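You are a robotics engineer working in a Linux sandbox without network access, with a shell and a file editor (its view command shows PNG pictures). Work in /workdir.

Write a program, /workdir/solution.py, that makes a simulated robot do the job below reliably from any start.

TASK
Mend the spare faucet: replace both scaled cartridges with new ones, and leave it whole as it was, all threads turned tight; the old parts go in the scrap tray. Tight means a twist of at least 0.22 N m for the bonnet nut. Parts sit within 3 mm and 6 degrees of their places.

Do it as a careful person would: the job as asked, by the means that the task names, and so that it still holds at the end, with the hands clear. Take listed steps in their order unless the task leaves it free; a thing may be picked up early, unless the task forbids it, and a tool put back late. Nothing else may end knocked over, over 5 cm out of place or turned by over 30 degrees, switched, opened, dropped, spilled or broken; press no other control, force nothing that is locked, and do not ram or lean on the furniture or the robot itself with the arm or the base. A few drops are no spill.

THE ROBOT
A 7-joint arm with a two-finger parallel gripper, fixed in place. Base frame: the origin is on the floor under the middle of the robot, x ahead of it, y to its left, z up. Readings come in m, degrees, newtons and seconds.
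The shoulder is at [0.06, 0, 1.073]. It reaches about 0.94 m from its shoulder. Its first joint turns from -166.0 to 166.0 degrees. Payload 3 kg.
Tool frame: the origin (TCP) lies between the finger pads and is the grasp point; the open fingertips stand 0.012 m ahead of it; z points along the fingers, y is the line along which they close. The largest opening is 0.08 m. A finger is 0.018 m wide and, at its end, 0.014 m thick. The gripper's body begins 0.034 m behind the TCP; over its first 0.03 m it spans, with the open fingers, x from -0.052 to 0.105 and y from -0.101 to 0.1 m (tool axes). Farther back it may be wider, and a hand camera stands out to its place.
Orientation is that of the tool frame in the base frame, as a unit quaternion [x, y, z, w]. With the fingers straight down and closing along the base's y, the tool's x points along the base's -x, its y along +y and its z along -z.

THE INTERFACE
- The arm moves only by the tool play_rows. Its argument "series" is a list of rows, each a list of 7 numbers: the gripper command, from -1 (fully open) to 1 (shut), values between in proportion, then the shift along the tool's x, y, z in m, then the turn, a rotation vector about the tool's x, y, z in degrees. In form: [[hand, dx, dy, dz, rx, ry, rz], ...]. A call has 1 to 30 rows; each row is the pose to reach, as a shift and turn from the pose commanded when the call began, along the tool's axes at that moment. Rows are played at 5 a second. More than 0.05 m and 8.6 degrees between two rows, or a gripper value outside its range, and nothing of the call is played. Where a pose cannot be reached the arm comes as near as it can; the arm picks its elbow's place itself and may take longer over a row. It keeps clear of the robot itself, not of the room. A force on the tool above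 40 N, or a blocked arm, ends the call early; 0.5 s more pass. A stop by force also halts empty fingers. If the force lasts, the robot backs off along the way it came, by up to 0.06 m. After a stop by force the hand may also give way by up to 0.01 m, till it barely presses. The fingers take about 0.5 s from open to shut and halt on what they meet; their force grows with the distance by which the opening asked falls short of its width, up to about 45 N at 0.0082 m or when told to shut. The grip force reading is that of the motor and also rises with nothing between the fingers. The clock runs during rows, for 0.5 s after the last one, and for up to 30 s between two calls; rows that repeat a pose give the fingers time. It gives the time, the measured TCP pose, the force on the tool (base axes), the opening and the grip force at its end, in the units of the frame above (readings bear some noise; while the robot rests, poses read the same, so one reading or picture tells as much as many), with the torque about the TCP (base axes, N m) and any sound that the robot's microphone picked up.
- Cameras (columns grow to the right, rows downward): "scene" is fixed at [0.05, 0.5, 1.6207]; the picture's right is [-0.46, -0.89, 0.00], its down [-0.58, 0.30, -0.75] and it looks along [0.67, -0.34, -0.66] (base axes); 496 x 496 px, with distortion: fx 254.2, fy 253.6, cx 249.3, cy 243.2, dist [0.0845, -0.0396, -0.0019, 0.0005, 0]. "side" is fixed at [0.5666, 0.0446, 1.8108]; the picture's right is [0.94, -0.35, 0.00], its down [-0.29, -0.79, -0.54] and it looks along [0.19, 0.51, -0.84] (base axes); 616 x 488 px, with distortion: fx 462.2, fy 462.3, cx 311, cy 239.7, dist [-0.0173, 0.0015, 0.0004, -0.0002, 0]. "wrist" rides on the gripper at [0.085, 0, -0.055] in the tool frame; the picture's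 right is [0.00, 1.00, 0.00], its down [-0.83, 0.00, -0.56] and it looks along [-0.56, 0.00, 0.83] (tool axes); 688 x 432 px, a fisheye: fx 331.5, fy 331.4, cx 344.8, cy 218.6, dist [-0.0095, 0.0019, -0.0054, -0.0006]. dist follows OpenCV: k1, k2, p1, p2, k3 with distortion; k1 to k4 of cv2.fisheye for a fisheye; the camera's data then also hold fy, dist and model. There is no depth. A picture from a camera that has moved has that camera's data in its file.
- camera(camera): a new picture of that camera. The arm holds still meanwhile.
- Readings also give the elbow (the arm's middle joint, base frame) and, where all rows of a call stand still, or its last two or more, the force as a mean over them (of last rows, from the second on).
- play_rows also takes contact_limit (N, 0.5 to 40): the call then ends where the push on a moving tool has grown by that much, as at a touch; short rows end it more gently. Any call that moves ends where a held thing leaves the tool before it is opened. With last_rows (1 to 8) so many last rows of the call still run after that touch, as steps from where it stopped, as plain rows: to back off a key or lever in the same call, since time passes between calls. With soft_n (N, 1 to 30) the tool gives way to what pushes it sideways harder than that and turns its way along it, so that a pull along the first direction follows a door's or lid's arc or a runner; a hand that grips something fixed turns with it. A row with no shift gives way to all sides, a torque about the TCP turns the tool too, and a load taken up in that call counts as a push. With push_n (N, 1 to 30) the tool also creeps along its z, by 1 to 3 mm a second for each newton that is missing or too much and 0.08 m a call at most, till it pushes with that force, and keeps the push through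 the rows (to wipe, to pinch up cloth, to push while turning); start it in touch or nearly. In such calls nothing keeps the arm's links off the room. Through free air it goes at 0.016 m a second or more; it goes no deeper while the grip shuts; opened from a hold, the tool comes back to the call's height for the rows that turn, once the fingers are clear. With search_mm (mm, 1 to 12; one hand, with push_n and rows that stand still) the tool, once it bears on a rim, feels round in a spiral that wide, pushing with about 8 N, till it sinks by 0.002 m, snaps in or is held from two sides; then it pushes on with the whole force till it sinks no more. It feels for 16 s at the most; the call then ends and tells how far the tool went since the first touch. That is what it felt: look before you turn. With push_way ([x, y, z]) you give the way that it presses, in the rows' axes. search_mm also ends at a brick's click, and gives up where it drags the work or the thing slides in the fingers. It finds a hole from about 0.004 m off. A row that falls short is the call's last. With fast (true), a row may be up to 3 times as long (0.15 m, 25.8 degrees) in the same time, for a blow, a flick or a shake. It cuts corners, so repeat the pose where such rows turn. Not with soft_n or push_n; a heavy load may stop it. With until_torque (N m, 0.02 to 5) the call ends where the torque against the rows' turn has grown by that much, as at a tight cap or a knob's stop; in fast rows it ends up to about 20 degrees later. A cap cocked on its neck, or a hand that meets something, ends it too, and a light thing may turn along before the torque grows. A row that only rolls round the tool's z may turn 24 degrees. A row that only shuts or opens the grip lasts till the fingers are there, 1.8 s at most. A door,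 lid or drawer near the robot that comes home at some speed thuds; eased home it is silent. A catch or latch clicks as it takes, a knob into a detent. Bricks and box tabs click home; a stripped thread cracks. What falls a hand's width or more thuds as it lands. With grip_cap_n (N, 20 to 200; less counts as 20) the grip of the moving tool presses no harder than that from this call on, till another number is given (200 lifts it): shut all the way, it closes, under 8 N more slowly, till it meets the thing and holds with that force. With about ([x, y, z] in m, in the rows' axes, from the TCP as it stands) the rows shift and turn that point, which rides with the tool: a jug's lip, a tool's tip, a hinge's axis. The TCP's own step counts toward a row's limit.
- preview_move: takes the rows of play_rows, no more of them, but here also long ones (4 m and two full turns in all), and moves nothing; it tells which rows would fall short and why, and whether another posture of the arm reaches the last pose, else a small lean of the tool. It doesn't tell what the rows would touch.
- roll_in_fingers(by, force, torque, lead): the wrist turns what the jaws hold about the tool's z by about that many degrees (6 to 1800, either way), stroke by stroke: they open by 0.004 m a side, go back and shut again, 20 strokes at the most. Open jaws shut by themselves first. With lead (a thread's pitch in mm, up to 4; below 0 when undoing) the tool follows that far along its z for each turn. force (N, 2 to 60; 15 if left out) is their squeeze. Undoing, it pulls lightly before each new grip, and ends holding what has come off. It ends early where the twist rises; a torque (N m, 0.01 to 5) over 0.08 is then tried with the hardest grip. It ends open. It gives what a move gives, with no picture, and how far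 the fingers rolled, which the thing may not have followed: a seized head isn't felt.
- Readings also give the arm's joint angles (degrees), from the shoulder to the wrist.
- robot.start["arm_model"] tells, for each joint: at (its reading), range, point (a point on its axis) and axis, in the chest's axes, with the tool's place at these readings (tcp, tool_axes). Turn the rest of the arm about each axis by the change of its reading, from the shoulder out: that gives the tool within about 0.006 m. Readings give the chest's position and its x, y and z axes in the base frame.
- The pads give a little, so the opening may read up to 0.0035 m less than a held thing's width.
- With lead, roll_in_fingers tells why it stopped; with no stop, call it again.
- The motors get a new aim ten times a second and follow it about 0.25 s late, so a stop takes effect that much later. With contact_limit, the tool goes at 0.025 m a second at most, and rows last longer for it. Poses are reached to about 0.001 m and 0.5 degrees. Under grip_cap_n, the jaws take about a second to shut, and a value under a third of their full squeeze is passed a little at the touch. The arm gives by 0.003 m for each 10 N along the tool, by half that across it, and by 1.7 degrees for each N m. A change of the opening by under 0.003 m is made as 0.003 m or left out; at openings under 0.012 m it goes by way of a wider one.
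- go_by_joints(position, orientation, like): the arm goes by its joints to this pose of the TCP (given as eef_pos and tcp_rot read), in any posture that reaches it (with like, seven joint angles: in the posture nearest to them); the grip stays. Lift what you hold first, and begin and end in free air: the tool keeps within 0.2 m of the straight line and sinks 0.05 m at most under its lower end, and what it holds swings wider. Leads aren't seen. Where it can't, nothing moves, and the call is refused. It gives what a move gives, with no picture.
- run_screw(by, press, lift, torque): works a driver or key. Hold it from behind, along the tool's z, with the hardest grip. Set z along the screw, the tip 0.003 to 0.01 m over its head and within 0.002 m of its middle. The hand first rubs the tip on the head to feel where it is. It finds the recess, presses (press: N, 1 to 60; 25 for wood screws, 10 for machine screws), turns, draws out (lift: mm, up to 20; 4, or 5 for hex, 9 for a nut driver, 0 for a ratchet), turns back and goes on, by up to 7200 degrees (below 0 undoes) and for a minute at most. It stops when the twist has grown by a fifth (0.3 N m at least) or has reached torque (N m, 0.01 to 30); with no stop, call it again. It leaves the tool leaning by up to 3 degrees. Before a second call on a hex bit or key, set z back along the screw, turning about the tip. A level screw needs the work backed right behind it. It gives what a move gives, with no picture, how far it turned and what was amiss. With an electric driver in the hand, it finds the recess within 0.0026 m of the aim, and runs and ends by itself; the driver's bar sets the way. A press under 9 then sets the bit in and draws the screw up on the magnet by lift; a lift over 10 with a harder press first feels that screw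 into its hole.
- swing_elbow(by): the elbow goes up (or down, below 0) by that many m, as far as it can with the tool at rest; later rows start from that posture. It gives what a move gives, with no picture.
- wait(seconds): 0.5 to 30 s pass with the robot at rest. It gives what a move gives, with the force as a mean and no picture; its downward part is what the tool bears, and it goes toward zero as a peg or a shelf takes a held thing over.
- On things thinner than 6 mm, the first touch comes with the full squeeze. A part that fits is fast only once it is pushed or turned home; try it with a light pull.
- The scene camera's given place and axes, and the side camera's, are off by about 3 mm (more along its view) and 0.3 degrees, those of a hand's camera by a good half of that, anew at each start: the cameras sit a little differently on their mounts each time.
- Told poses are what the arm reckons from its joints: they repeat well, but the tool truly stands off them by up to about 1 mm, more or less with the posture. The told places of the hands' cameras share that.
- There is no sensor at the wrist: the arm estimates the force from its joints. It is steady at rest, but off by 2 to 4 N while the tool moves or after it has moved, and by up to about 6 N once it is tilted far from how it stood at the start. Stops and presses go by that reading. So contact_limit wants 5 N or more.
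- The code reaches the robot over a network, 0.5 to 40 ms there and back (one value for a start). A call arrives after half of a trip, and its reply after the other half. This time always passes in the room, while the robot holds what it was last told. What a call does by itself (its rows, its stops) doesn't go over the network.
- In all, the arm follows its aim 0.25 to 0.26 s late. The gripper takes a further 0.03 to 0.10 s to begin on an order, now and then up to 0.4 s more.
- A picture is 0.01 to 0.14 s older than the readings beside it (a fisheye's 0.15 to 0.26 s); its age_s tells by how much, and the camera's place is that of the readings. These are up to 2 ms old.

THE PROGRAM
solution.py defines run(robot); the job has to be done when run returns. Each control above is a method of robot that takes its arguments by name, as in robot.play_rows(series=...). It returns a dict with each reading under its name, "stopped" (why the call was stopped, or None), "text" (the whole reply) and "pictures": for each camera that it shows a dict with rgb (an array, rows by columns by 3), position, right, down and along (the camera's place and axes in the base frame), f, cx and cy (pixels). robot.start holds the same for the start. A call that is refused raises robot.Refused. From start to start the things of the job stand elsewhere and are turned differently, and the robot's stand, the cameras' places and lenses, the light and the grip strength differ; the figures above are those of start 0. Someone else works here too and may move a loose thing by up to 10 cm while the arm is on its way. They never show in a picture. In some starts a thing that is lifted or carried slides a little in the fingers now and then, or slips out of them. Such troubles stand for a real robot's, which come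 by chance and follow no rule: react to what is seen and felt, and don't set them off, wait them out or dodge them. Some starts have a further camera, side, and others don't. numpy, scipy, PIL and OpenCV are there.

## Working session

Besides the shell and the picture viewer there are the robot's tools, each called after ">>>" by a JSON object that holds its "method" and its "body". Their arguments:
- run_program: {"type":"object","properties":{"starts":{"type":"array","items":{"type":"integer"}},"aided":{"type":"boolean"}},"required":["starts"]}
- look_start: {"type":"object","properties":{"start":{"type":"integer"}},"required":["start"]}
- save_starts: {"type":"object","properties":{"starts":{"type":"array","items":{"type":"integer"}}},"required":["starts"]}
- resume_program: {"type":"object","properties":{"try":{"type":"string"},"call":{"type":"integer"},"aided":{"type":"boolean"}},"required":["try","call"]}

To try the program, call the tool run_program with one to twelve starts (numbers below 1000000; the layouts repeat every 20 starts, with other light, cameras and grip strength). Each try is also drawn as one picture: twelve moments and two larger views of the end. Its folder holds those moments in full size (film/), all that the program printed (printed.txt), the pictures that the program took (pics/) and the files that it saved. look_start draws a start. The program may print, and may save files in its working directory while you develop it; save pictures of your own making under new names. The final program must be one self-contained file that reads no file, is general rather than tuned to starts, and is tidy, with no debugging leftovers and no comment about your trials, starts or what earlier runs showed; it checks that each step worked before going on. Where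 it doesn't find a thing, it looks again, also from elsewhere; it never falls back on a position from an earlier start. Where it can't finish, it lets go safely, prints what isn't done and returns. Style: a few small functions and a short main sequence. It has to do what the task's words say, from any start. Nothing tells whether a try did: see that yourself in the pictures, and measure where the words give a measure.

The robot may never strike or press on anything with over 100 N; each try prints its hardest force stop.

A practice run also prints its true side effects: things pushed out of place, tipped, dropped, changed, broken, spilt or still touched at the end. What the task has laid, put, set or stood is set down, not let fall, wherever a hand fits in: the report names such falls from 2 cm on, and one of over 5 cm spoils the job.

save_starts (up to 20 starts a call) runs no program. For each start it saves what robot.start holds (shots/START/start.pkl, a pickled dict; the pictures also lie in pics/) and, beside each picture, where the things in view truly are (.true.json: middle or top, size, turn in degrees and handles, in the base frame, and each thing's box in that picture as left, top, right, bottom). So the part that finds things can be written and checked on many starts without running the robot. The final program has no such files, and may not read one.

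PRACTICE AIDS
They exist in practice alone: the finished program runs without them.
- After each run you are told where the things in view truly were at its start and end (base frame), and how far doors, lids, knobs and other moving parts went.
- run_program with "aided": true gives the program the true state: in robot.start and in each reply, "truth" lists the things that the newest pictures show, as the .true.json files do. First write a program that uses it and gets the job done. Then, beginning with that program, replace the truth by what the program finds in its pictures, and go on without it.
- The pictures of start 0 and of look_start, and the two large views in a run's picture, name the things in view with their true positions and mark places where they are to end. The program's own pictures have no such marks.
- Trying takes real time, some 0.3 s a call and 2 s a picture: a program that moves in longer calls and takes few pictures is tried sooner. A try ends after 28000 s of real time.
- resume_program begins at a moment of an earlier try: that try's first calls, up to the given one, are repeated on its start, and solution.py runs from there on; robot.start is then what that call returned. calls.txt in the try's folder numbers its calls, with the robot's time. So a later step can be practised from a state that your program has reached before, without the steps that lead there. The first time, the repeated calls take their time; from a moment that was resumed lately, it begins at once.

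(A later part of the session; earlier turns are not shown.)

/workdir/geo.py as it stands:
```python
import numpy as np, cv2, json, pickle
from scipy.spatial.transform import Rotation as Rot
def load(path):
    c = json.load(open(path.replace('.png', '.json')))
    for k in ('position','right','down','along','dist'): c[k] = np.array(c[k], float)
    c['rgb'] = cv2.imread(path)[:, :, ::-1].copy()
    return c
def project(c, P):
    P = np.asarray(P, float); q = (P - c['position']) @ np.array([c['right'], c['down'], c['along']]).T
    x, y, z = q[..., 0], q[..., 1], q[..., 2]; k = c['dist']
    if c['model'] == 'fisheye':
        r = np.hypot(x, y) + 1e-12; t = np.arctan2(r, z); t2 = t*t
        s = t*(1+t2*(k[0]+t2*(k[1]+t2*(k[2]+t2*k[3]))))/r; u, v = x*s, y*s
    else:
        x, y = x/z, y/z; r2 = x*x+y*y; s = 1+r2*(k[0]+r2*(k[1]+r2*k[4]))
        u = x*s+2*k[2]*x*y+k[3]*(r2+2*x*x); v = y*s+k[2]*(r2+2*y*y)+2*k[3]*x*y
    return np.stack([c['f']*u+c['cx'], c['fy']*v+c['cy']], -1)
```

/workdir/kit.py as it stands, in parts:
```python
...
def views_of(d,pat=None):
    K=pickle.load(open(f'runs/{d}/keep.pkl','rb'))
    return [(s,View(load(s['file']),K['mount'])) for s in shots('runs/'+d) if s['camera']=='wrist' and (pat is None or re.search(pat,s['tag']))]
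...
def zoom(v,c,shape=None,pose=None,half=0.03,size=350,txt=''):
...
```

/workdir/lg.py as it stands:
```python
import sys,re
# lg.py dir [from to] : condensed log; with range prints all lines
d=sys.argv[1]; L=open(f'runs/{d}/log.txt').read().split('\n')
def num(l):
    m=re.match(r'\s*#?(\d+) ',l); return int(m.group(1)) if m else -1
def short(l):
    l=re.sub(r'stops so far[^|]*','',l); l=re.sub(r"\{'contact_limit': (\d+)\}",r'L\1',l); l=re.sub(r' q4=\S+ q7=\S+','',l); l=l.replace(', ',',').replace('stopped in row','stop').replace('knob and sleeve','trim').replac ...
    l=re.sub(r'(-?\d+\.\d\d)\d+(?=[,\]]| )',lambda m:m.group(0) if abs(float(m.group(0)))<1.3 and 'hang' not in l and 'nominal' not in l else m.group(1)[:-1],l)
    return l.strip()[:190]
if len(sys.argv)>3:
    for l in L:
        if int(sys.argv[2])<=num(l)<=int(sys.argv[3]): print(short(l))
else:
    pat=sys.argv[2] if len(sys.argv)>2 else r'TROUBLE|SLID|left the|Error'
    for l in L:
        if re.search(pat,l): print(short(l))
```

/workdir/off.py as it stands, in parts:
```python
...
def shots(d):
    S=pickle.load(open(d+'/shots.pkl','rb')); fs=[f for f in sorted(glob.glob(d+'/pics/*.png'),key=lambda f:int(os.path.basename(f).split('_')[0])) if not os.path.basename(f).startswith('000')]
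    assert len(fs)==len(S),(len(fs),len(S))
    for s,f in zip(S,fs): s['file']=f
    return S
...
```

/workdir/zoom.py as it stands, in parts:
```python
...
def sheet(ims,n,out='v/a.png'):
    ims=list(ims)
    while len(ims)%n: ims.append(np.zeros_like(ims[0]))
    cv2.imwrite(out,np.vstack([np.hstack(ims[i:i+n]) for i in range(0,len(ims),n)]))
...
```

```bash
cd /workdir; python3 lg.py 062_start2 'TROUBLE|DROPPED|found|GAVE|SHIFTED|grip |spot|drag \[|Error|File' | tail -70
```

```text
#170 [279] found scaled [0.5632,0.2555,0.8615,267.75,90.0,0.1692] [0.7672,0.5438,0.8985,301.5,90.0,0.1539] [0.8315,0.543,0.8514,35.25,90.0,0.1314] [0.572,0.2803,0.8585,20.25,90.0,0.1057]
#170 [279] TROUBLE recover the scaled is nowhere to be seen
#197 [317] found scaled [0.5608,0.2597,0.8667,270.0,90.0,0.1364] [0.5652,0.2855,0.8645,76.5,90.0,0.1065] [0.493,0.5694,0.924,0.0,0.0,0.0956] [0.561,0.2555,0.8675,84.0,90.0,0.0915]
#222 [352] found scaled [0.7585,0.5408,0.8985,295.5,90.0,0.1508] [0.8097,0.5265,0.8735,36.75,90.0,0.1383] [0.8172,0.544,0.8536,132.0,90.0,0.1243] [0.565,0.278,0.8626,78.75,90.0,0.1226]
#222 [352] TROUBLE recover the scaled is nowhere to be seen
#249 [390] found scaled [0.5608,0.26,0.8667,270.0,90.0,0.1366] [0.5635,0.2542,0.8652,90.0,90.0,0.112] [0.5653,0.278,0.8649,93.75,90.0,0.1063] [0.4932,0.5696,0.9234,0.0,0.0,0.0884]
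#274 [424] found scaled [0.763,0.5438,0.9022,301.5,90.0,0.1985] [0.7737,0.5485,0.8945,300.0,90.0,0.187] [0.814,0.5608,0.8622,123.75,90.0,0.1746] [0.809,0.5638,0.8585,291.75,90.0,0.1183]
#274 [424] grip scaled [0.763,0.5438,0.9213,211.5,35.0] 5 part [0.763,0.5438,0.9022,301.5,90.0]
#277 [447] grip scaled [0.7786,0.5323,0.9213,200.0,35.0] 5 part [0.7786,0.5323,0.9022,290.0,90.0]
#280 [450] grip scaled [0.7896,0.529,0.9213,203.5,35.0] 4 part [0.7896,0.529,0.9022,293.5,90.0]
#287 [459] TROUBLE grasp scaled the fingers did not get down to the scaled
#315 [497] found scaled [0.698,0.497,0.8589,-0.75,90.0,0.2748] [0.8225,0.5095,0.8634,0.0,90.0,0.2413] [0.8472,0.5057,0.8622,277.5,90.0,0.2217] [0.8122,0.567,0.8555,96.0,90.0,0.1954]
#315 [497] drag [0.698,0.497,0.89,-152.0,0.0] [0.663,0.482,0.89,-152.0,0.0] 0
#315 [497] grip scaled [0.7223,0.4929,0.8763,19.25,-5.0] 0 part [0.698,0.497,0.86,-0.75,90.0]
#315 [497] TROUBLE grasp scaled the hand has no room at the scaled
#342 [558] found scaled [0.6972,0.4977,0.86,-0.5,90.0,0.276] [0.8242,0.51,0.8622,-0.75,90.0,0.2398] [0.8462,0.5055,0.8634,273.75,90.0,0.2204] [0.8175,0.567,0.8649,96.75,90.0,0.2076]
#342 [558] drag [0.6972,0.4977,0.89,-152.0,0.0] [0.6622,0.4827,0.89,-152.0,0.0] 0
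#342 [558] grip scaled [0.7215,0.4937,0.8763,19.5,-5.0] 0 part [0.6972,0.4977,0.86,-0.5,90.0]
#342 [558] TROUBLE grasp scaled the hand has no room at the scaled
#342 [558] GAVE UP scaled scrap
#342 [558] grip new [0.351,0.6633,0.917,66.3,0.0] 5 part [0.351,0.6633,0.86,0.0,0.0]
#353 [604] DROPPED offer new [0.4051,0.6276,0.9748]
#353 [604] TROUBLE offer new the part slipped out of the fingers
#380 [637] found new [0.3862,0.6237,0.8589,161.25,90.0,0.1863] [0.5727,0.7197,0.866,0.0,0.0,0.1839] [0.4092,0.621,0.8517,96.75,90.0,0.1817] [0.8345,0.3745,0.86,0.0,0.0,0.1775]
#401 [673] found new [0.4935,0.5696,0.9076,0.0,0.0,0.2356] [0.5727,0.721,0.866,0.0,0.0,0.1799] [0.493,0.5681,0.9267,0.0,0.0,0.178] [0.8265,0.3967,0.866,0.0,0.0,0.1494]
#401 [673] grip new [0.4935,0.5696,0.963,31.7,0.0] 2 part [0.4935,0.5696,0.906,0.0,0.0]
#407 [704] TROUBLE grasp new the fingers missed the new
#434 [736] found new [0.387,0.6242,0.8589,160.5,90.0,0.2092] [0.418,0.6138,0.8555,340.5,90.0,0.1928] [0.3845,0.6255,0.8536,335.25,90.0,0.1644] [0.4936,0.5701,0.9066,0.0,0.0,0.1644]
#434 [736] grip hot trim [0.406,0.7149,0.9075,52.4,0.0] 5 part [0.406,0.7149,0.86,52.4,0.0]
#443 [773] spot hot trim [0.375,0.4225,0.86,37.3,-0.2561] room 4 t0
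#450 [791] spot hot trim [0.375,0.355,0.86,37.3,-0.2561] room 5 t0
#452 [796] TROUBLE set hot trim the hand was held up on its way
#453 [796] spot hot trim [0.375,0.4225,0.86,37.3,-0.2561] room 4 t0
#486 [838] found hot trim [0.3817,0.4175,0.8566,0.0,0.0,0.5654] [0.3813,0.4183,0.86,37.3,0.0,0.5621] [0.3852,0.4113,0.8521,0.0,0.0,0.3295] [0.3888,0.417,0.8506,0.0,0.0,0.3174]
#486 [838] grip hot knob [0.3817,0.4175,0.928,37.3,0.0] 4 part [0.3817,0.4175,0.904,0.0,0.0]
#496 [871] spot hot knob [0.3675,0.325,0.86,7.3,0.3255] room 4 t0
#498 [876] TROUBLE set hot knob the hand was held up on its way
#499 [877] spot hot knob [0.3675,0.325,0.86,7.3,0.3255] room 4 t0
#501 [881] TROUBLE set hot knob the hand was held up on its way
#502 [882] spot hot knob [0.3675,0.325,0.86,7.3,0.3255] room 4 t0
#504 [886] TROUBLE set hot knob the hand was held up on its way
#505 [887] spot hot knob [0.3675,0.325,0.86,6.0,0.3255] room 4 t0
#507 [891] TROUBLE set hot knob the hand was held up on its way
#508 [892] spot hot knob [0.3675,0.325,0.86,6.0,0.3255] room 4 t0
#510 [896] TROUBLE set hot knob the hand was held up on its way
#511 [896] spot hot knob [0.3675,0.325,0.86,6.0,0.3255] room 4 t0
#513 [901] TROUBLE set hot knob the hand was held up on its way
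#513 [901] GAVE UP hot knob park
#513 [901] grip sleeve [0.3806,0.4176,0.902,37.3,0.0] 3 part [0.3806,0.4176,0.86,0.0,0.0]
#523 [913] spot sleeve [0.375,0.415,0.86,37.0,0.2182] room 4 t0
#530 [923] SHIFTED sleeve park
#530 [923] grip hot knob [0.3806,0.4176,0.928,37.3,0.0] 5 part [0.3806,0.4176,0.904,0.0,0.0]
File "solution.py",line 1772,in run
File "solution.py",line 1694,in run
File "solution.py",line 1768,in mend
File "solution.py",line 1676,in mend
File "solution.py",line 1762,in shift_on
try: _shift(self,part,put,valve); say('SHIFTED',part.shape.name,put.__name__)
File "solution.py",line 1653,in shift
File "solution.py",line 1578,in make_room
File "solution.py",line 1762,in shift_on
try: _shift(self,part,put,valve); say('SHIFTED',part.shape.name,put.__name__)
File "solution.py",line 1662,in shift
File "solution.py",line 1762,in shift_on
try: _shift(self,part,put,valve); say('SHIFTED',part.shape.name,put.__name__)
File "solution.py",line 1654,in shift
File "solution.py",line 1387,in take
File "solution.py",line 1318,in grasp
File "solution.py",line 1291,in hover_height
ValueError: max() iterable argument is empty
```

```bash
cd /workdir; python3 lg.py 062_start2 449 453; python3 lg.py 062_start2 496 499; cat > t80.py <<'EOF'
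import pickle,sys,numpy as np
d,key=sys.argv[1],sys.argv[2]
last=None
for s in pickle.load(open(f'runs/{d}/shots.pkl','rb')):
    ts=[t for t in s['truth'] if key in t['name'] and 'centre' in t and (t.get('tilt') or 0)>20]
    for t in ts:
        c=np.array(t['centre'])
        if last is None or np.linalg.norm(c-last)>0.002:
            print(s['call'],round(s['time']),s['tag'],t['centre'],{k:v for k,v in t.items() if k in('tilt','turn','yaw','turned')}); last=c
EOF
python3 t80.py 062_start2 scaled | head -40; python3 t80.py 062_start2 brass | head -40
```

```text
449 [790.0] set hot trim n=2 L5 p=[0.3747,0.4226,0.9084] yaw=37.3 lean=0.1 F=[-0.5,-1.0,-0.5] Mz=0.05 w=0.0468 gf=29.6 out of reach,approached as far as the arm can: row 1 (row 1: the arm wo
#449 [790] gap [-0.4502,-0.0145,1.6]
450 [791.1] set hot trim n=3  p=[0.3753,0.4221,0.9664] yaw=37.3 lean=-0.7 F=[0.3,-1.2,-1.4] Mz=-0.06 w=0.0468 gf=29.2
#450 [791] spot hot trim [0.375,0.355,0.86,37.3,-0.2561] room 5 t0
451 [794.9] set hot trim n=6  p=[0.3753,0.3778,0.9485] yaw=37.3 lean=-0.1 F=[-0.3,0.6,-0.8] Mz=0.03 w=0.0468 gf=29.4 out of reach,approached as far as the arm can: row 4 (row 4: the arm woul
452 [795.6] set hot trim n=3  p=[0.3751,0.3749,0.9477] yaw=37.3 lean=-0.1 F=[-0.1,0.1,-0.4] Mz=-0.07 w=0.0468 gf=28.7 out of reach,approached as far as the arm can: row 1 (row 1: the arm wou
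#452 [796] TROUBLE set hot trim the hand was held up on its way
453 [796.5] recover n=2  p=[0.3751,0.3749,0.9474] yaw=37.3 lean=-0.1 F=[0.0,0.0,-0.7] Mz=-0.07 w=0.0468 gf=29.2
#453 [796] spot hot trim [0.375,0.4225,0.86,37.3,-0.2561] room 4 t0
#496 [871] nominal [0.2,0.0,8.2] 0.3 ERR [-0.4,-0.2,0.1] t0
#496 [871] hang hot knob [0.4,-0.0,0.5] 0.5393
#496 [871] spot hot knob [0.3675,0.325,0.86,7.3,0.3255] room 4 t0
497 [875.2] set hot knob n=15  p=[0.3742,0.374,0.9463] yaw=23.2 lean=0.0 F=[0.0,0.6,-0.6] Mz=-0.02 w=0.0433 gf=29.6 out of reach,approached as far as the arm can: row 4 (row 4: the arm would
498 [875.9] set hot knob n=5  p=[0.3738,0.3717,0.9449] yaw=22.4 lean=0.2 F=[0.7,0.7,-0.5] Mz=-0.07 w=0.0433 gf=29.9 out of reach,approached as far as the arm can: row 1 (row 1: the arm would
#498 [876] TROUBLE set hot knob the hand was held up on its way
499 [876.8] recover n=2  p=[0.3738,0.3716,0.9451] yaw=22.4 lean=0.2 F=[0.6,0.7,-0.6] Mz=-0.07 w=0.0433 gf=30.1
#499 [877] spot hot knob [0.3675,0.325,0.86,7.3,0.3255] room 4 t0
123 220 recover [0.561, 0.252, 0.869] {'yaw': 173.0, 'tilt': 90}
516 904 grasp sleeve [0.6, 0.252, 0.869] {'yaw': 5.0, 'tilt': 90}
358 611 recover [0.458, 0.641, 0.869] {'yaw': -121.0, 'tilt': 90}
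```

```bash
cd /workdir; grep -h "^449 \|^451 " runs/062_start2/log.txt | cut -c1-700; grep -l "out of reach" runs/05[3-9]*/log.txt runs/06*/log.txt | head -20; grep -h "out of reach" runs/05[3-9]*/log.txt runs/06*/log.txt | grep -o "(row [0-9]*: [^)]*" | sed 's/row [0-9]*//; s/[0-9.]\+/N/g' | sort | uniq -c; cat t40.py
```

```text
449 [790.0] set hot knob and sleeve n=2 {'contact_limit': 5} p=[0.3747, 0.4226, 0.9084] yaw=37.3 lean=0.1 F=[-0.5, -1.0, -0.5] Mz=0.05 w=0.0468 gf=29.6 q4=124.8 q7=-31.4 out of reach, approached as far as the arm can: row 1 (row 1: the arm would meet the robot's body; short by 0.039 m and 0.0 degrees)
451 [794.9] set hot knob and sleeve n=6  p=[0.3753, 0.3778, 0.9485] yaw=37.3 lean=-0.1 F=[-0.3, 0.6, -0.8] Mz=0.03 w=0.0468 gf=29.4 q4=130.4 q7=-37.1 out of reach, approached as far as the arm can: row 4 (row 4: the arm would meet the robot's body; short by 0.009 m and 0.0 degrees)
runs/062_start2/log.txt
     16 (: the arm would meet the robot's body; short by N m and N degrees
from kit import *
ims=[]
for a in sys.argv[1:]:
    d,c=a.split(':')
    for s,v in views_of(d):
        if s['call']==int(c): ims.append(cv2.putText(np.ascontiguousarray(v.rgb[:,:,::-1]),a,(3,14),0,.5,(0,255,255),1))
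sheet(ims,2)
```

```bash
cd /workdir; cat src/b_vision.py; cat kit.py
```

```text
# ------------------------------------------------------------------- seeing

class View:
    """A picture with its lens, corrected by the camera's mounting error."""

    def __init__(self, picture, mount=np.zeros(6)):
        self.picture = picture
        self.rgb = np.asarray(picture["rgb"], np.uint8)
        self.fisheye = picture.get("model") == "fisheye"
        self.dist = np.array(picture.get("dist", np.zeros(5)), float)
        self.focal = np.array([picture["f"], picture.get("fy", picture["f"])])
        self.centre = np.array([picture["cx"], picture["cy"]])
        self.remount(mount)

    def remount(self, mount):
        axes = np.array([self.picture[k] for k in ("right", "down", "along")], float)
        self.eye = self.picture["position"] + mount[:3] @ axes
        self.axes = Rotation.from_rotvec(mount[3:]).as_matrix() @ axes

    def project(self, points):
        q = (points - self.eye.astype(points.dtype)) @ self.axes.T.astype(points.dtype)
        x, y, z, k = q[..., 0], q[..., 1], q[..., 2], self.dist.tolist()
        r = np.hypot(x, y) + 1e-9
        t = np.minimum(np.arctan2(r, z), 1.5 if self.fisheye else 1.0)
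        t = t if self.fisheye else np.tan(t)
        t2 = t * t
        bend = k[0] + t2 * (k[1] + t2 * (k[2] + t2 * k[3] if self.fisheye else k[4]))
        s = t * (1 + t2 * bend) / r
        return np.stack([x * s, y * s], -1) * self.focal.astype(s.dtype) + self.centre.astype(s.dtype)

    def rays(self, pixels):
        lens = np.array([[self.focal[0], 0, self.centre[0]], [0, self.focal[1], self.centre[1]], [0, 0, 1]])
        undo = cv2.fisheye.undistortPoints if self.fisheye else cv2.undistortPoints
        flat = undo(np.array(pixels, float).reshape(-1, 1, 2), lens, self.dist)[:, 0]
        return np.c_[flat, np.ones(len(flat))] @ self.axes

    def read(self, image, pixels):
        return cv2.remap(image, pixels.astype(np.float32), None, cv2.INTER_LINEAR)

    def grey(self):
        return self.rgb.mean(2, np.float32)

    @cached_property
    def smooth(self):
        return cv2.GaussianBlur(self.rgb, (0, 0), 0.8)

    @cached_property
    def chroma(self):
        image = cv2.GaussianBlur(np.float32(self.rgb), (0, 0), 0.8)
        return np.log((image[..., ::2] + 2) / (image[..., 1:2] + 2))

    @cached_property
    def sharp(self):
        """Edges as doubled directions, about 1 long on any clear edge."""
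        image = cv2.GaussianBlur(np.sqrt(np.float32(self.rgb) / 255 + 0.02), (0, 0), 0.9)
        gx, gy = cv2.Sobel(image, -1, 1, 0) / 8, cv2.Sobel(image, -1, 0, 1) / 8
        xx, yy, xy = (gx * gx).sum(2), (gy * gy).sum(2), (gx * gy).sum(2)
        scale = 2 * cv2.GaussianBlur(xx + yy, (0, 0), 3) + 0.012 ** 2
        return np.dstack([xx - yy, 2 * xy]) / scale[..., None]

    @cached_property
    def soft(self):
        return 2 * cv2.GaussianBlur(self.sharp, (0, 0), 2.0)


def has_tint(chroma, tint):
    return np.hypot(*np.moveaxis((chroma - tint[:2]) / tint[2:], -1, 0)) < 1


def outline(shape, view, poses):
    """Pixels, directions and visibility of a shape's edge points at many poses."""
    r, z, angle, face, kind = shape.edges
    ends, axes = (v[:, None].astype(np.float32) for v in shape.placed(poses))
    to_eye = view.eye.astype(np.float32) - ends
    near = square_to(to_eye, axes)
    side, away, above = np.cross(axes, near), (to_eye * near).sum(-1), (to_eye * axes).sum(-1)
    angle = np.where(kind == 2, angle * np.arccos(r / np.maximum(away, r)), angle)
    cos, sin = np.cos(angle)[..., None], np.sin(angle)[..., None]
    points = ends + z[:, None] * axes + r[:, None] * (cos * near + sin * side)
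    along = np.where((kind == 2)[:, None], axes, cos * side - sin * near)
    pixels = view.project(points)
    seen = (face * (above - z) > 0) | ((kind != 1) & (away * cos[..., 0] > 0.99 * r))
    return pixels, unit(view.project(points + 0.0005 * along) - pixels), seen


def agreement(view, pixels, way, soft=False):
    """About 1 where the picture has an edge that runs the given way, else 0 or less."""
    edge = view.read(view.soft if soft else view.sharp, pixels)
    return edge[..., 0] * (way[..., 1] ** 2 - way[..., 0] ** 2) - 2 * edge[..., 1] * way[..., 0] * way[..., 1]


def better_half(scores):
    """The mean over the better half of the views: the others may have the thing hidden."""
    return np.sort(scores, 0)[len(scores) // 2:].mean(0)


def edge_match(shape, views, poses, soft=False):
    """How well the pictures' edges follow the shape at each pose: about 0 for none, 1 for all."""
    def score(view, some):
        pixels, way, seen = outline(shape, view, some)
        return (agreement(view, pixels, way, soft) * seen).sum(1) / seen.sum(1)
    return better_half([in_batches(partial(score, view), poses) for view in views])


def read_core(shape, view, image, poses):
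    """What an image shows at points inside the shape, at each pose."""
    def read(some):
        ends, axes = shape.placed(some)
        side = pointing(some[:, 3] + 90, 90)
        points = [ends + MM * (z * axes + r * (np.cos(a) * side + np.sin(a) * np.cross(axes, side)))
                  for r, z in shape.core for a in np.arange(6) * np.pi / 3]
        return view.read(image, view.project(np.stack(points, 1)))
    return in_batches(read, poses)


def tint_match(shape, views, poses):
    """The share of the shape that shows its colour, at each pose."""
    return better_half([has_tint(read_core(shape, view, view.chroma, poses), shape.tint).mean(1) for view in views])


def lacks_cap(shape, views, pose):
    """Whether the pictures that face a knob's top miss its coloured cap."""
    facing = [view for view in views if unit(view.eye - pose[:3] - shape.length * UP) @ pointing(*pose[3:]) > 0.4]
    return shape in (*KNOBS, *TRIMS) and bool(facing) and tint_match(shape, facing, pose[None])[0] < 0.25


def novelty(shape, views, earlier, poses):
    """The share of the shape that looks different from earlier pictures, at each pose."""
    def shades(view):
        return np.log(np.float32(read_core(shape, view, view.smooth, poses)) + 25)
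    changes = (shades(now) - shades(then) for now, then in zip(views, earlier))
    return better_half([(np.abs(change).max(2) > 0.13).mean(1) for change in changes])


def blobs(view, tint):
    """Rays through the patches of one colour."""
    mask = has_tint(view.chroma, tint) & (view.rgb.max(2) > 35)
    _, _, stats, middles = cv2.connectedComponentsWithStats(mask.astype(np.uint8))
    middles = middles[1:][stats[1:, cv2.CC_STAT_AREA] > 12]
    return view.rays(middles) if len(middles) else []


def upright(places):
    return np.concatenate([places, 0 * places[..., :2]], -1)


def find_knobs(views):
    """The feet of the cold and the hot knob: a blue and a red cap, level and rightly spaced."""
    pairs = []
    for view in views:
        for blue in blobs(view, BLUE):
            for red in blobs(view, RED):
                rays = np.array([blue / -blue[2], red / -red[2]])
                feet = view.eye + rays * KNOB_SPACING / np.linalg.norm(rays[0] - rays[1]) - KNOB.length * UP
                if max(blue[2], red[2]) < 0 and slack(upright(feet)).min() > -0.1 and feet[:, 2].min() > 0.7:
                    pairs.append(feet)
    if not pairs:
        return None, 0
    shifts = grid(span(0.009, 0.003), span(0.009, 0.003), [0.0])
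    scores = np.zeros((len(views), 2, len(pairs)))
    for v, view in enumerate(views):
        for k, knob in enumerate(KNOBS):
            poses = upright((np.array(pairs)[:, k, None] + shifts).reshape(-1, 3))
            match = tint_match(knob, [view], poses) * edge_match(knob, [view], poses, soft=True)
            scores[v, k] = match.reshape(len(pairs), -1).max(1)
    total = scores.sum(0).min(0)
    return pairs[total.argmax()], total.max()


def climb(score, start, steps, rounds=40):
    """The nearby maximum of a score that takes many points at once."""
    moves = grid(*[[0, -step, step] if step else [0] for step in steps])
    best = np.array(start, float)
    for scale in (1, 0.5, 0.25, 0.125):
        for _ in range(rounds):
            scores = score(best + moves * scale)
            best = best + moves[scores.argmax()] * scale
            if scores.argmax() == 0:
                break
    return best, scores.max()


def fit(shape, views, pose, reach):
    """The pose near a given one, and at its height, at which a shape matches best; and how well."""
    lying, score = pose[4] % 180 > 0, partial(edge_match, shape, views)
    poses = pose + grid(span(reach, 0.001), span(reach, 0.001), [0], span(24 * lying, 8), [0])
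    return climb(score, poses[score(poses).argmax()], [0.0005, 0.0005, 0, 2 * lying, 0])


def likeliest(poses, likely, least, most):
    """At most so many of the poses that are likely enough, and at least one."""
    return poses[np.argsort(-likely)[:np.clip((likely > least).sum(), 1, most)]]


def search(score, poses, likely=1.0, play=0.0):
    """The best matches among the likely ones of many poses, as (pose, match); heights may be off by some play."""
    likely = np.broadcast_to(likely, len(poses))
    poses, likely, found = poses[likely > 0.4], likely[likely > 0.4], []
    scores = score(poses, soft=True) * likely if len(poses) else []
    while len(poses) and len(found) < 5:
        best = poses[scores.argmax()]
        found.append(climb(score, best, [0.002, 0.002, play, 6 * (best[4] % 180 > 0), 0], 3))
        apart = np.linalg.norm((poses - best) / [0.02, 0.02, 0.02, 60, 60], axis=1) > 1
        poses, scores = poses[apart], scores[apart]
    return found


def calibrate(views, feet, rise=None):
    """The wrist camera's mounting error and both knobs' feet, from how the knobs look in many views."""
    sights = []
    for view in views:
        for k, foot in enumerate(feet):
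            seen, match = fit(KNOBS[k], [view], upright(foot), 0.012)
            if match > 0.3 and tint_match(KNOBS[k], [view], seen[None])[0] > 0.6:
                sights.append((view, k, view.project(seen[:3] + 0.031 * UP)))
    if len(sights) < 8:
        raise Trouble("the knobs do not show in enough pictures")

    def errors(x):
        for view in views:
            view.remount(x[:6])
        caps = np.c_[x[6:10].reshape(2, 2), [x[10] + 0.031] * 2]
        known = 0 if rise is None else (x[10] - rise) / 0.0001
        return np.r_[np.concatenate([view.project(caps[k]) - pixel for view, k, pixel in sights]) / 0.5,
                     x[:3] / 0.003, x[3:6] / 0.003, known]
    x = least_squares(errors, np.r_[np.zeros(6), feet[:, :2].ravel(), feet[0, 2]], loss="soft_l1", x_scale=0.001).x
    errors(x)
    return x[:6], np.c_[x[6:10].reshape(2, 2), [x[10]] * 2]
from off import *
import re
exec(src('a_head','b_vision','c_arm','d_stereo','e_chart','f_bench','g_survey','h_fitter','i_main'))
from zoom import sheet
np.set_printoptions(suppress=True,linewidth=200,precision=3)
class SPY: tag=''
LOG=[]; LOUD=[False]
def say(*a):
    l=' '.join(str(np.round(x,3)) if isinstance(x,(np.ndarray,float,np.floating)) else str(x) for x in a); LOG.append(l)
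    if LOUD[0]: print('   ',l)
terr=lambda *a:''; true=lambda n:[]
def bench(f):
    K=pickle.load(open(f,'rb')); b=Bench.__new__(Bench); feet=K['feet']; b.floor=feet[0,2]-KNOB.seat*MM
    b.parts=[Part(shape, np.r_[foot[:2], b.floor + shape.seat * MM]) for foot, trim in zip(feet, TRIMS) for shape in (BOSS, OLD, NUT, trim)]
    b.valves=[p for p in b.parts if p.shape is BOSS]
    away = depth_inside(relief(b.bars(b.parts)) == 0)
    b.around = (away < 0.3) & (np.linalg.norm(PLACES - SHOULDER[:2], axis=2) < 0.96)
    b.clutter=K['clutter'].astype(np.float32); b.bare=K['bare']; b.tray=K['tray']; b.parts+=[Part(NEW,f) for f in K['new']]
    b.clutter=np.where(b.clutter>b.floor+0.003,np.maximum(b.clutter,b.floor+0.013),b.clutter).astype(np.float32)
    b.panel=Panel.__new__(Panel); b.panel.__dict__=K['panel']; b.K=K
    i=int(re.findall(r'(\d+)(?:/keep)?\.pkl',f)[0])%20
    if not re.search(r'runs/0(4[2-9]|[5-9])',f): b.clutter=np.maximum(b.clutter,relief([Part(GLASS_BOWL,np.r_[pickle.load(open('v/bowls.pkl','rb'))[i],b.floor]).bar]))
    return b
def views_of(d,pat=None):
    K=pickle.load(open(f'runs/{d}/keep.pkl','rb'))
    return [(s,View(load(s['file']),K['mount'])) for s in shots('runs/'+d) if s['camera']=='wrist' and (pat is None or re.search(pat,s['tag']))]
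def draw(b,pts=None):
    h=b.heights(b.parts)-b.floor
    im=cv2.applyColorMap(np.uint8(np.clip(h/0.15,0,1)*255),cv2.COLORMAP_TURBO); im[(h<=0)]=(40,40,40); im[b.bare&(h<=0)]=(110,110,110)
    if b.tray is not None: im[b.tray&(h<0.03)]=(0,140,255)
    p=b.panel
    for u in np.linspace(0,p.LENGTH,30):
        for a in (0,0.2):
            i,j=cells(p.corner+u*p.up+a*p.across); im[i,j]=255
    if pts is not None:
        i,j=cells(pts); im[i,j]=(255,0,255)
    c=np.mean([v.foot for v in b.valves],0); i,j=cells(c)
    im=np.pad(im,((150,150),(150,150),(0,0)))[i+30:i+260,j:j+300][::-1,::-1]
    return cv2.resize(im,None,fx=2.5,fy=2.5,interpolation=cv2.INTER_NEAREST)
def zoom(v,c,shape=None,pose=None,half=0.03,size=350,txt=''):
    a=unit(c-v.eye); r=unit(np.cross(a,UP)); dn=np.cross(a,r); u=np.linspace(-half,half,size); P=c+u[None,:,None]*r+u[:,None,None]*dn
    im=cv2.remap(np.float32(v.rgb[:,:,::-1]),v.project(P).astype(np.float32),None,cv2.INTER_CUBIC); im=(255*(im.clip(0,255)/255.)**0.7).astype(np.uint8).copy()
    if shape is not None:
        px,_,seen=outline(shape,v,np.array(pose,float)[None]); R=v.rays(px[0][seen[0]]); Q=v.eye+R*(((c-v.eye)@a)/(R@a))[:,None]-c
        for x,y in zip(Q@r,Q@dn): cv2.circle(im,(int((x+half)/2/half*size),int((y+half)/2/half*size)),1,(0,255,0),-1)
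    cv2.putText(im,txt,(3,14),0,.5,(0,255,255),1)
    return im
```

```bash
cd /workdir; cat src/g_survey.py | sed -n 1,43p; sed -n 58,90p src/g_survey.py; cat > t81.py <<'EOF'
from kit import *
# t81.py RUN from to key : zooms on the true lying part in each view
d,a,b,key=sys.argv[1],int(sys.argv[2]),int(sys.argv[3]),sys.argv[4]
V=[(s,v) for s,v in views_of(d) if a<=s['call']<=b]
T=[t for s,v in V for t in s['truth'] if key in t['name'] and 'centre' in t and (t.get('tilt') or 0)>10]
c=np.array(T[-1]['centre']); print(T[-1])
sheet([zoom(v,c,half=0.06,size=260,txt=str(s['call'])) for s,v in V],5)
EOF
python3 t81.py 062_start2 354 380 brass
```

```text
# --------------------------------------------------------------- the survey

# Along the faucet, behind it and above its knobs (m), and the yaw from square to it.
HIGH = 8
HIGH_VANTAGES = np.array([(a, -0.13 + 0.06 * (i % 2), 0.24, 0)
                          for i, a in enumerate(np.linspace(-0.22, 0.13, HIGH))])
LOW_VANTAGES = np.array([(0.02, -0.02, 0.1, 0), (-0.1, -0.02, 0.1, 90),
                         (-0.03, -0.02, 0.1, 180), (-0.03, -0.03, 0.1, 135)])


def first_sight(arm):
    """Roughly where the knobs are; looks from other places until they show."""
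    views = [View(picture) for picture in arm.robot.start["pictures"].values()]
    for turn in (35, 10, 60, -20, -50, None):
        feet, match = find_knobs(views)
        if match > 0.4:
            return feet
        if turn is not None:
            arm.move(np.r_[SHOULDER - 0.45 * hand_axes(turn)[:, 0] + 0.17 * UP, turn, 0])
            views = [arm.look(), arm.look("scene")]
    raise Trouble("the faucet is nowhere to be seen")


def stations_for(feet, vantages):
    along = unit(feet[1] - feet[0])
    back = np.cross(along, UP)
    yaw = np.degrees(np.arctan2(back[1], back[0]))
    return [within_reach(np.r_[feet.mean(0) + a * along + b * back + (KNOB_HEIGHT + height) * UP, yaw + turn, 0])
            for a, b, height, turn in vantages]


def look_from(arm, stations, move):
    """A picture from each station, reached by a given way of moving."""
    arm.grip(0.08)
    views = []
    for station in stations:
        move(station)
        views.append(arm.look())
    return views



def survey(arm, feet, shift):
    """Calibrate the wrist camera on the knobs and chart the counter."""
    high = stations_for(feet, HIGH_VANTAGES + shift)
    views = look_from(arm, high, arm.move)
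    feet, match = find_knobs(views[3:6])
    if match < 0.4:
        raise Trouble("the knobs are not to be seen from close by")
    low = stations_for(feet, LOW_VANTAGES)
    views += look_from(arm, low, arm.move)
    _, feet = calibrate(views, feet)
    top = feet[0] + KNOB_HEIGHT * UP
    arm.move(np.r_[top + 0.04 * UP, arm.yaw, 0])
    arm.mount, feet = calibrate(views, feet, feel_top(arm, top) - KNOB_HEIGHT)
    say('mount', arm.mount * 1000, feet, match, terr(KNOBS[0], feet[0]), terr(KNOBS[1], feet[1]))
    bench = Bench(feet, np.array(high + low), views)
    globals()['KEEP'] = dict(mount=arm.mount, feet=feet, stations=bench.stations, clutter=bench.clutter.astype(np.float16), bare=bench.bare, tray=bench.tray, new=[p.foot for p in bench.parts[8:]], panel=bench.panel.__dict__)  # DBG
    return bench


def get_bearings(arm):
    """Survey the bench, from other places if something does not show."""
    feet = first_sight(arm)
    for shift in ((0, 0, 0, 0), (0, -0.04, 0.03, 0), (-0.03, 0.05, 0.02, 0)):
        try:
            return survey(arm, feet, shift)
        except Trouble as trouble:
            print(f"Looking again: {trouble}.")
            arm.move(np.r_[arm.at[:2], feet[0, 2] + 0.2, arm.yaw, 0])
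    raise Trouble("the things of the job were not all found")
{'name': 'brass cartridge', 'centre': [0.458, 0.641, 0.869], 'size': [0.018, 0.018, 0.068], 'yaw': -121.0, 'tilt': 90, 'foot_top_z': [0.857, 0.881]}
```

View /workdir/v/a.png

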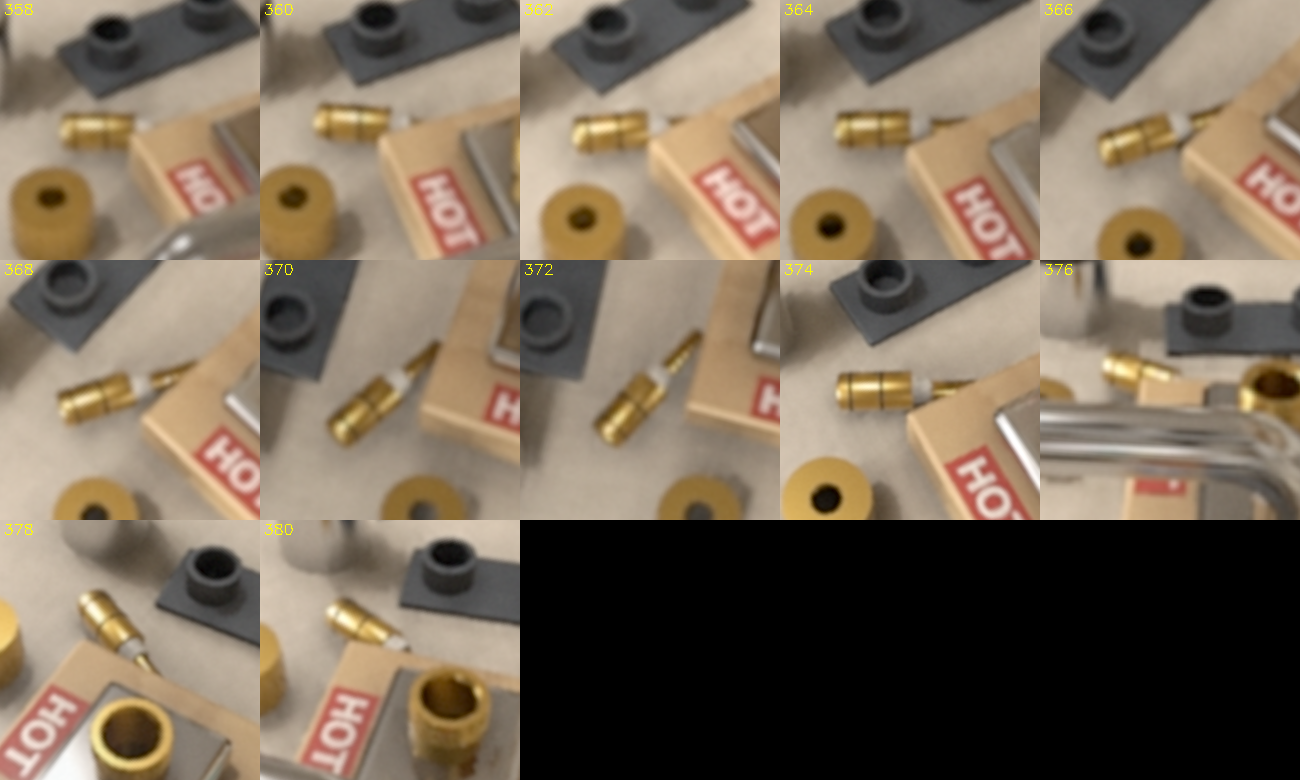

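```bash
cd /workdir; cat off.py | head -40; ls -d runs/0[45]* | sed 's/_.*//' | uniq -c | tr '\n' ' '; echo; grep -l "DROPPED \(offer new\|tray\|set scaled\)" runs/*/log.txt | tr '\n' ' '; nproc; free -g | head -2
```

```text
import glob,pickle,json,time,sys,os
from geo import load
def src(*names): return ''.join(open(f'/workdir/src/{n}.py').read() for n in names)
def shots(d):
    S=pickle.load(open(d+'/shots.pkl','rb')); fs=[f for f in sorted(glob.glob(d+'/pics/*.png'),key=lambda f:int(os.path.basename(f).split('_')[0])) if not os.path.basename(f).startswith('000')]
    assert len(fs)==len(S),(len(fs),len(S))
    for s,f in zip(S,fs): s['file']=f
    return S
def tr(s,name): return [t for t in s['truth'] if name in t['name'] and 'centre' in t]
     10 runs/040       8 runs/041       8 runs/042       1 runs/043       1 runs/044       1 runs/045       1 runs/046       1 runs/047      10 runs/048       1 runs/049       1 runs/050       1 runs/051       2 runs/052      12 runs/053       6 runs/054       6 runs/055       4 runs/056      12 runs/057      10 runs/058       3 runs/059 
runs/037_start300/log.txt runs/037_start302/log.txt runs/037_start303/log.txt runs/037_start307/log.txt runs/037_start310/log.txt runs/037_start311/log.txt runs/062_start11/log.txt runs/062_start13/log.txt runs/062_start15/log.txt runs/062_start18/log.txt runs/062_start2/log.txt runs/062_start5/log.txt runs/062_start7/log.txt runs/062_start9/log.txt 2
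               total        used        free      shared  buff/cache   available
Mem:               3           0           3           0           0           3
```

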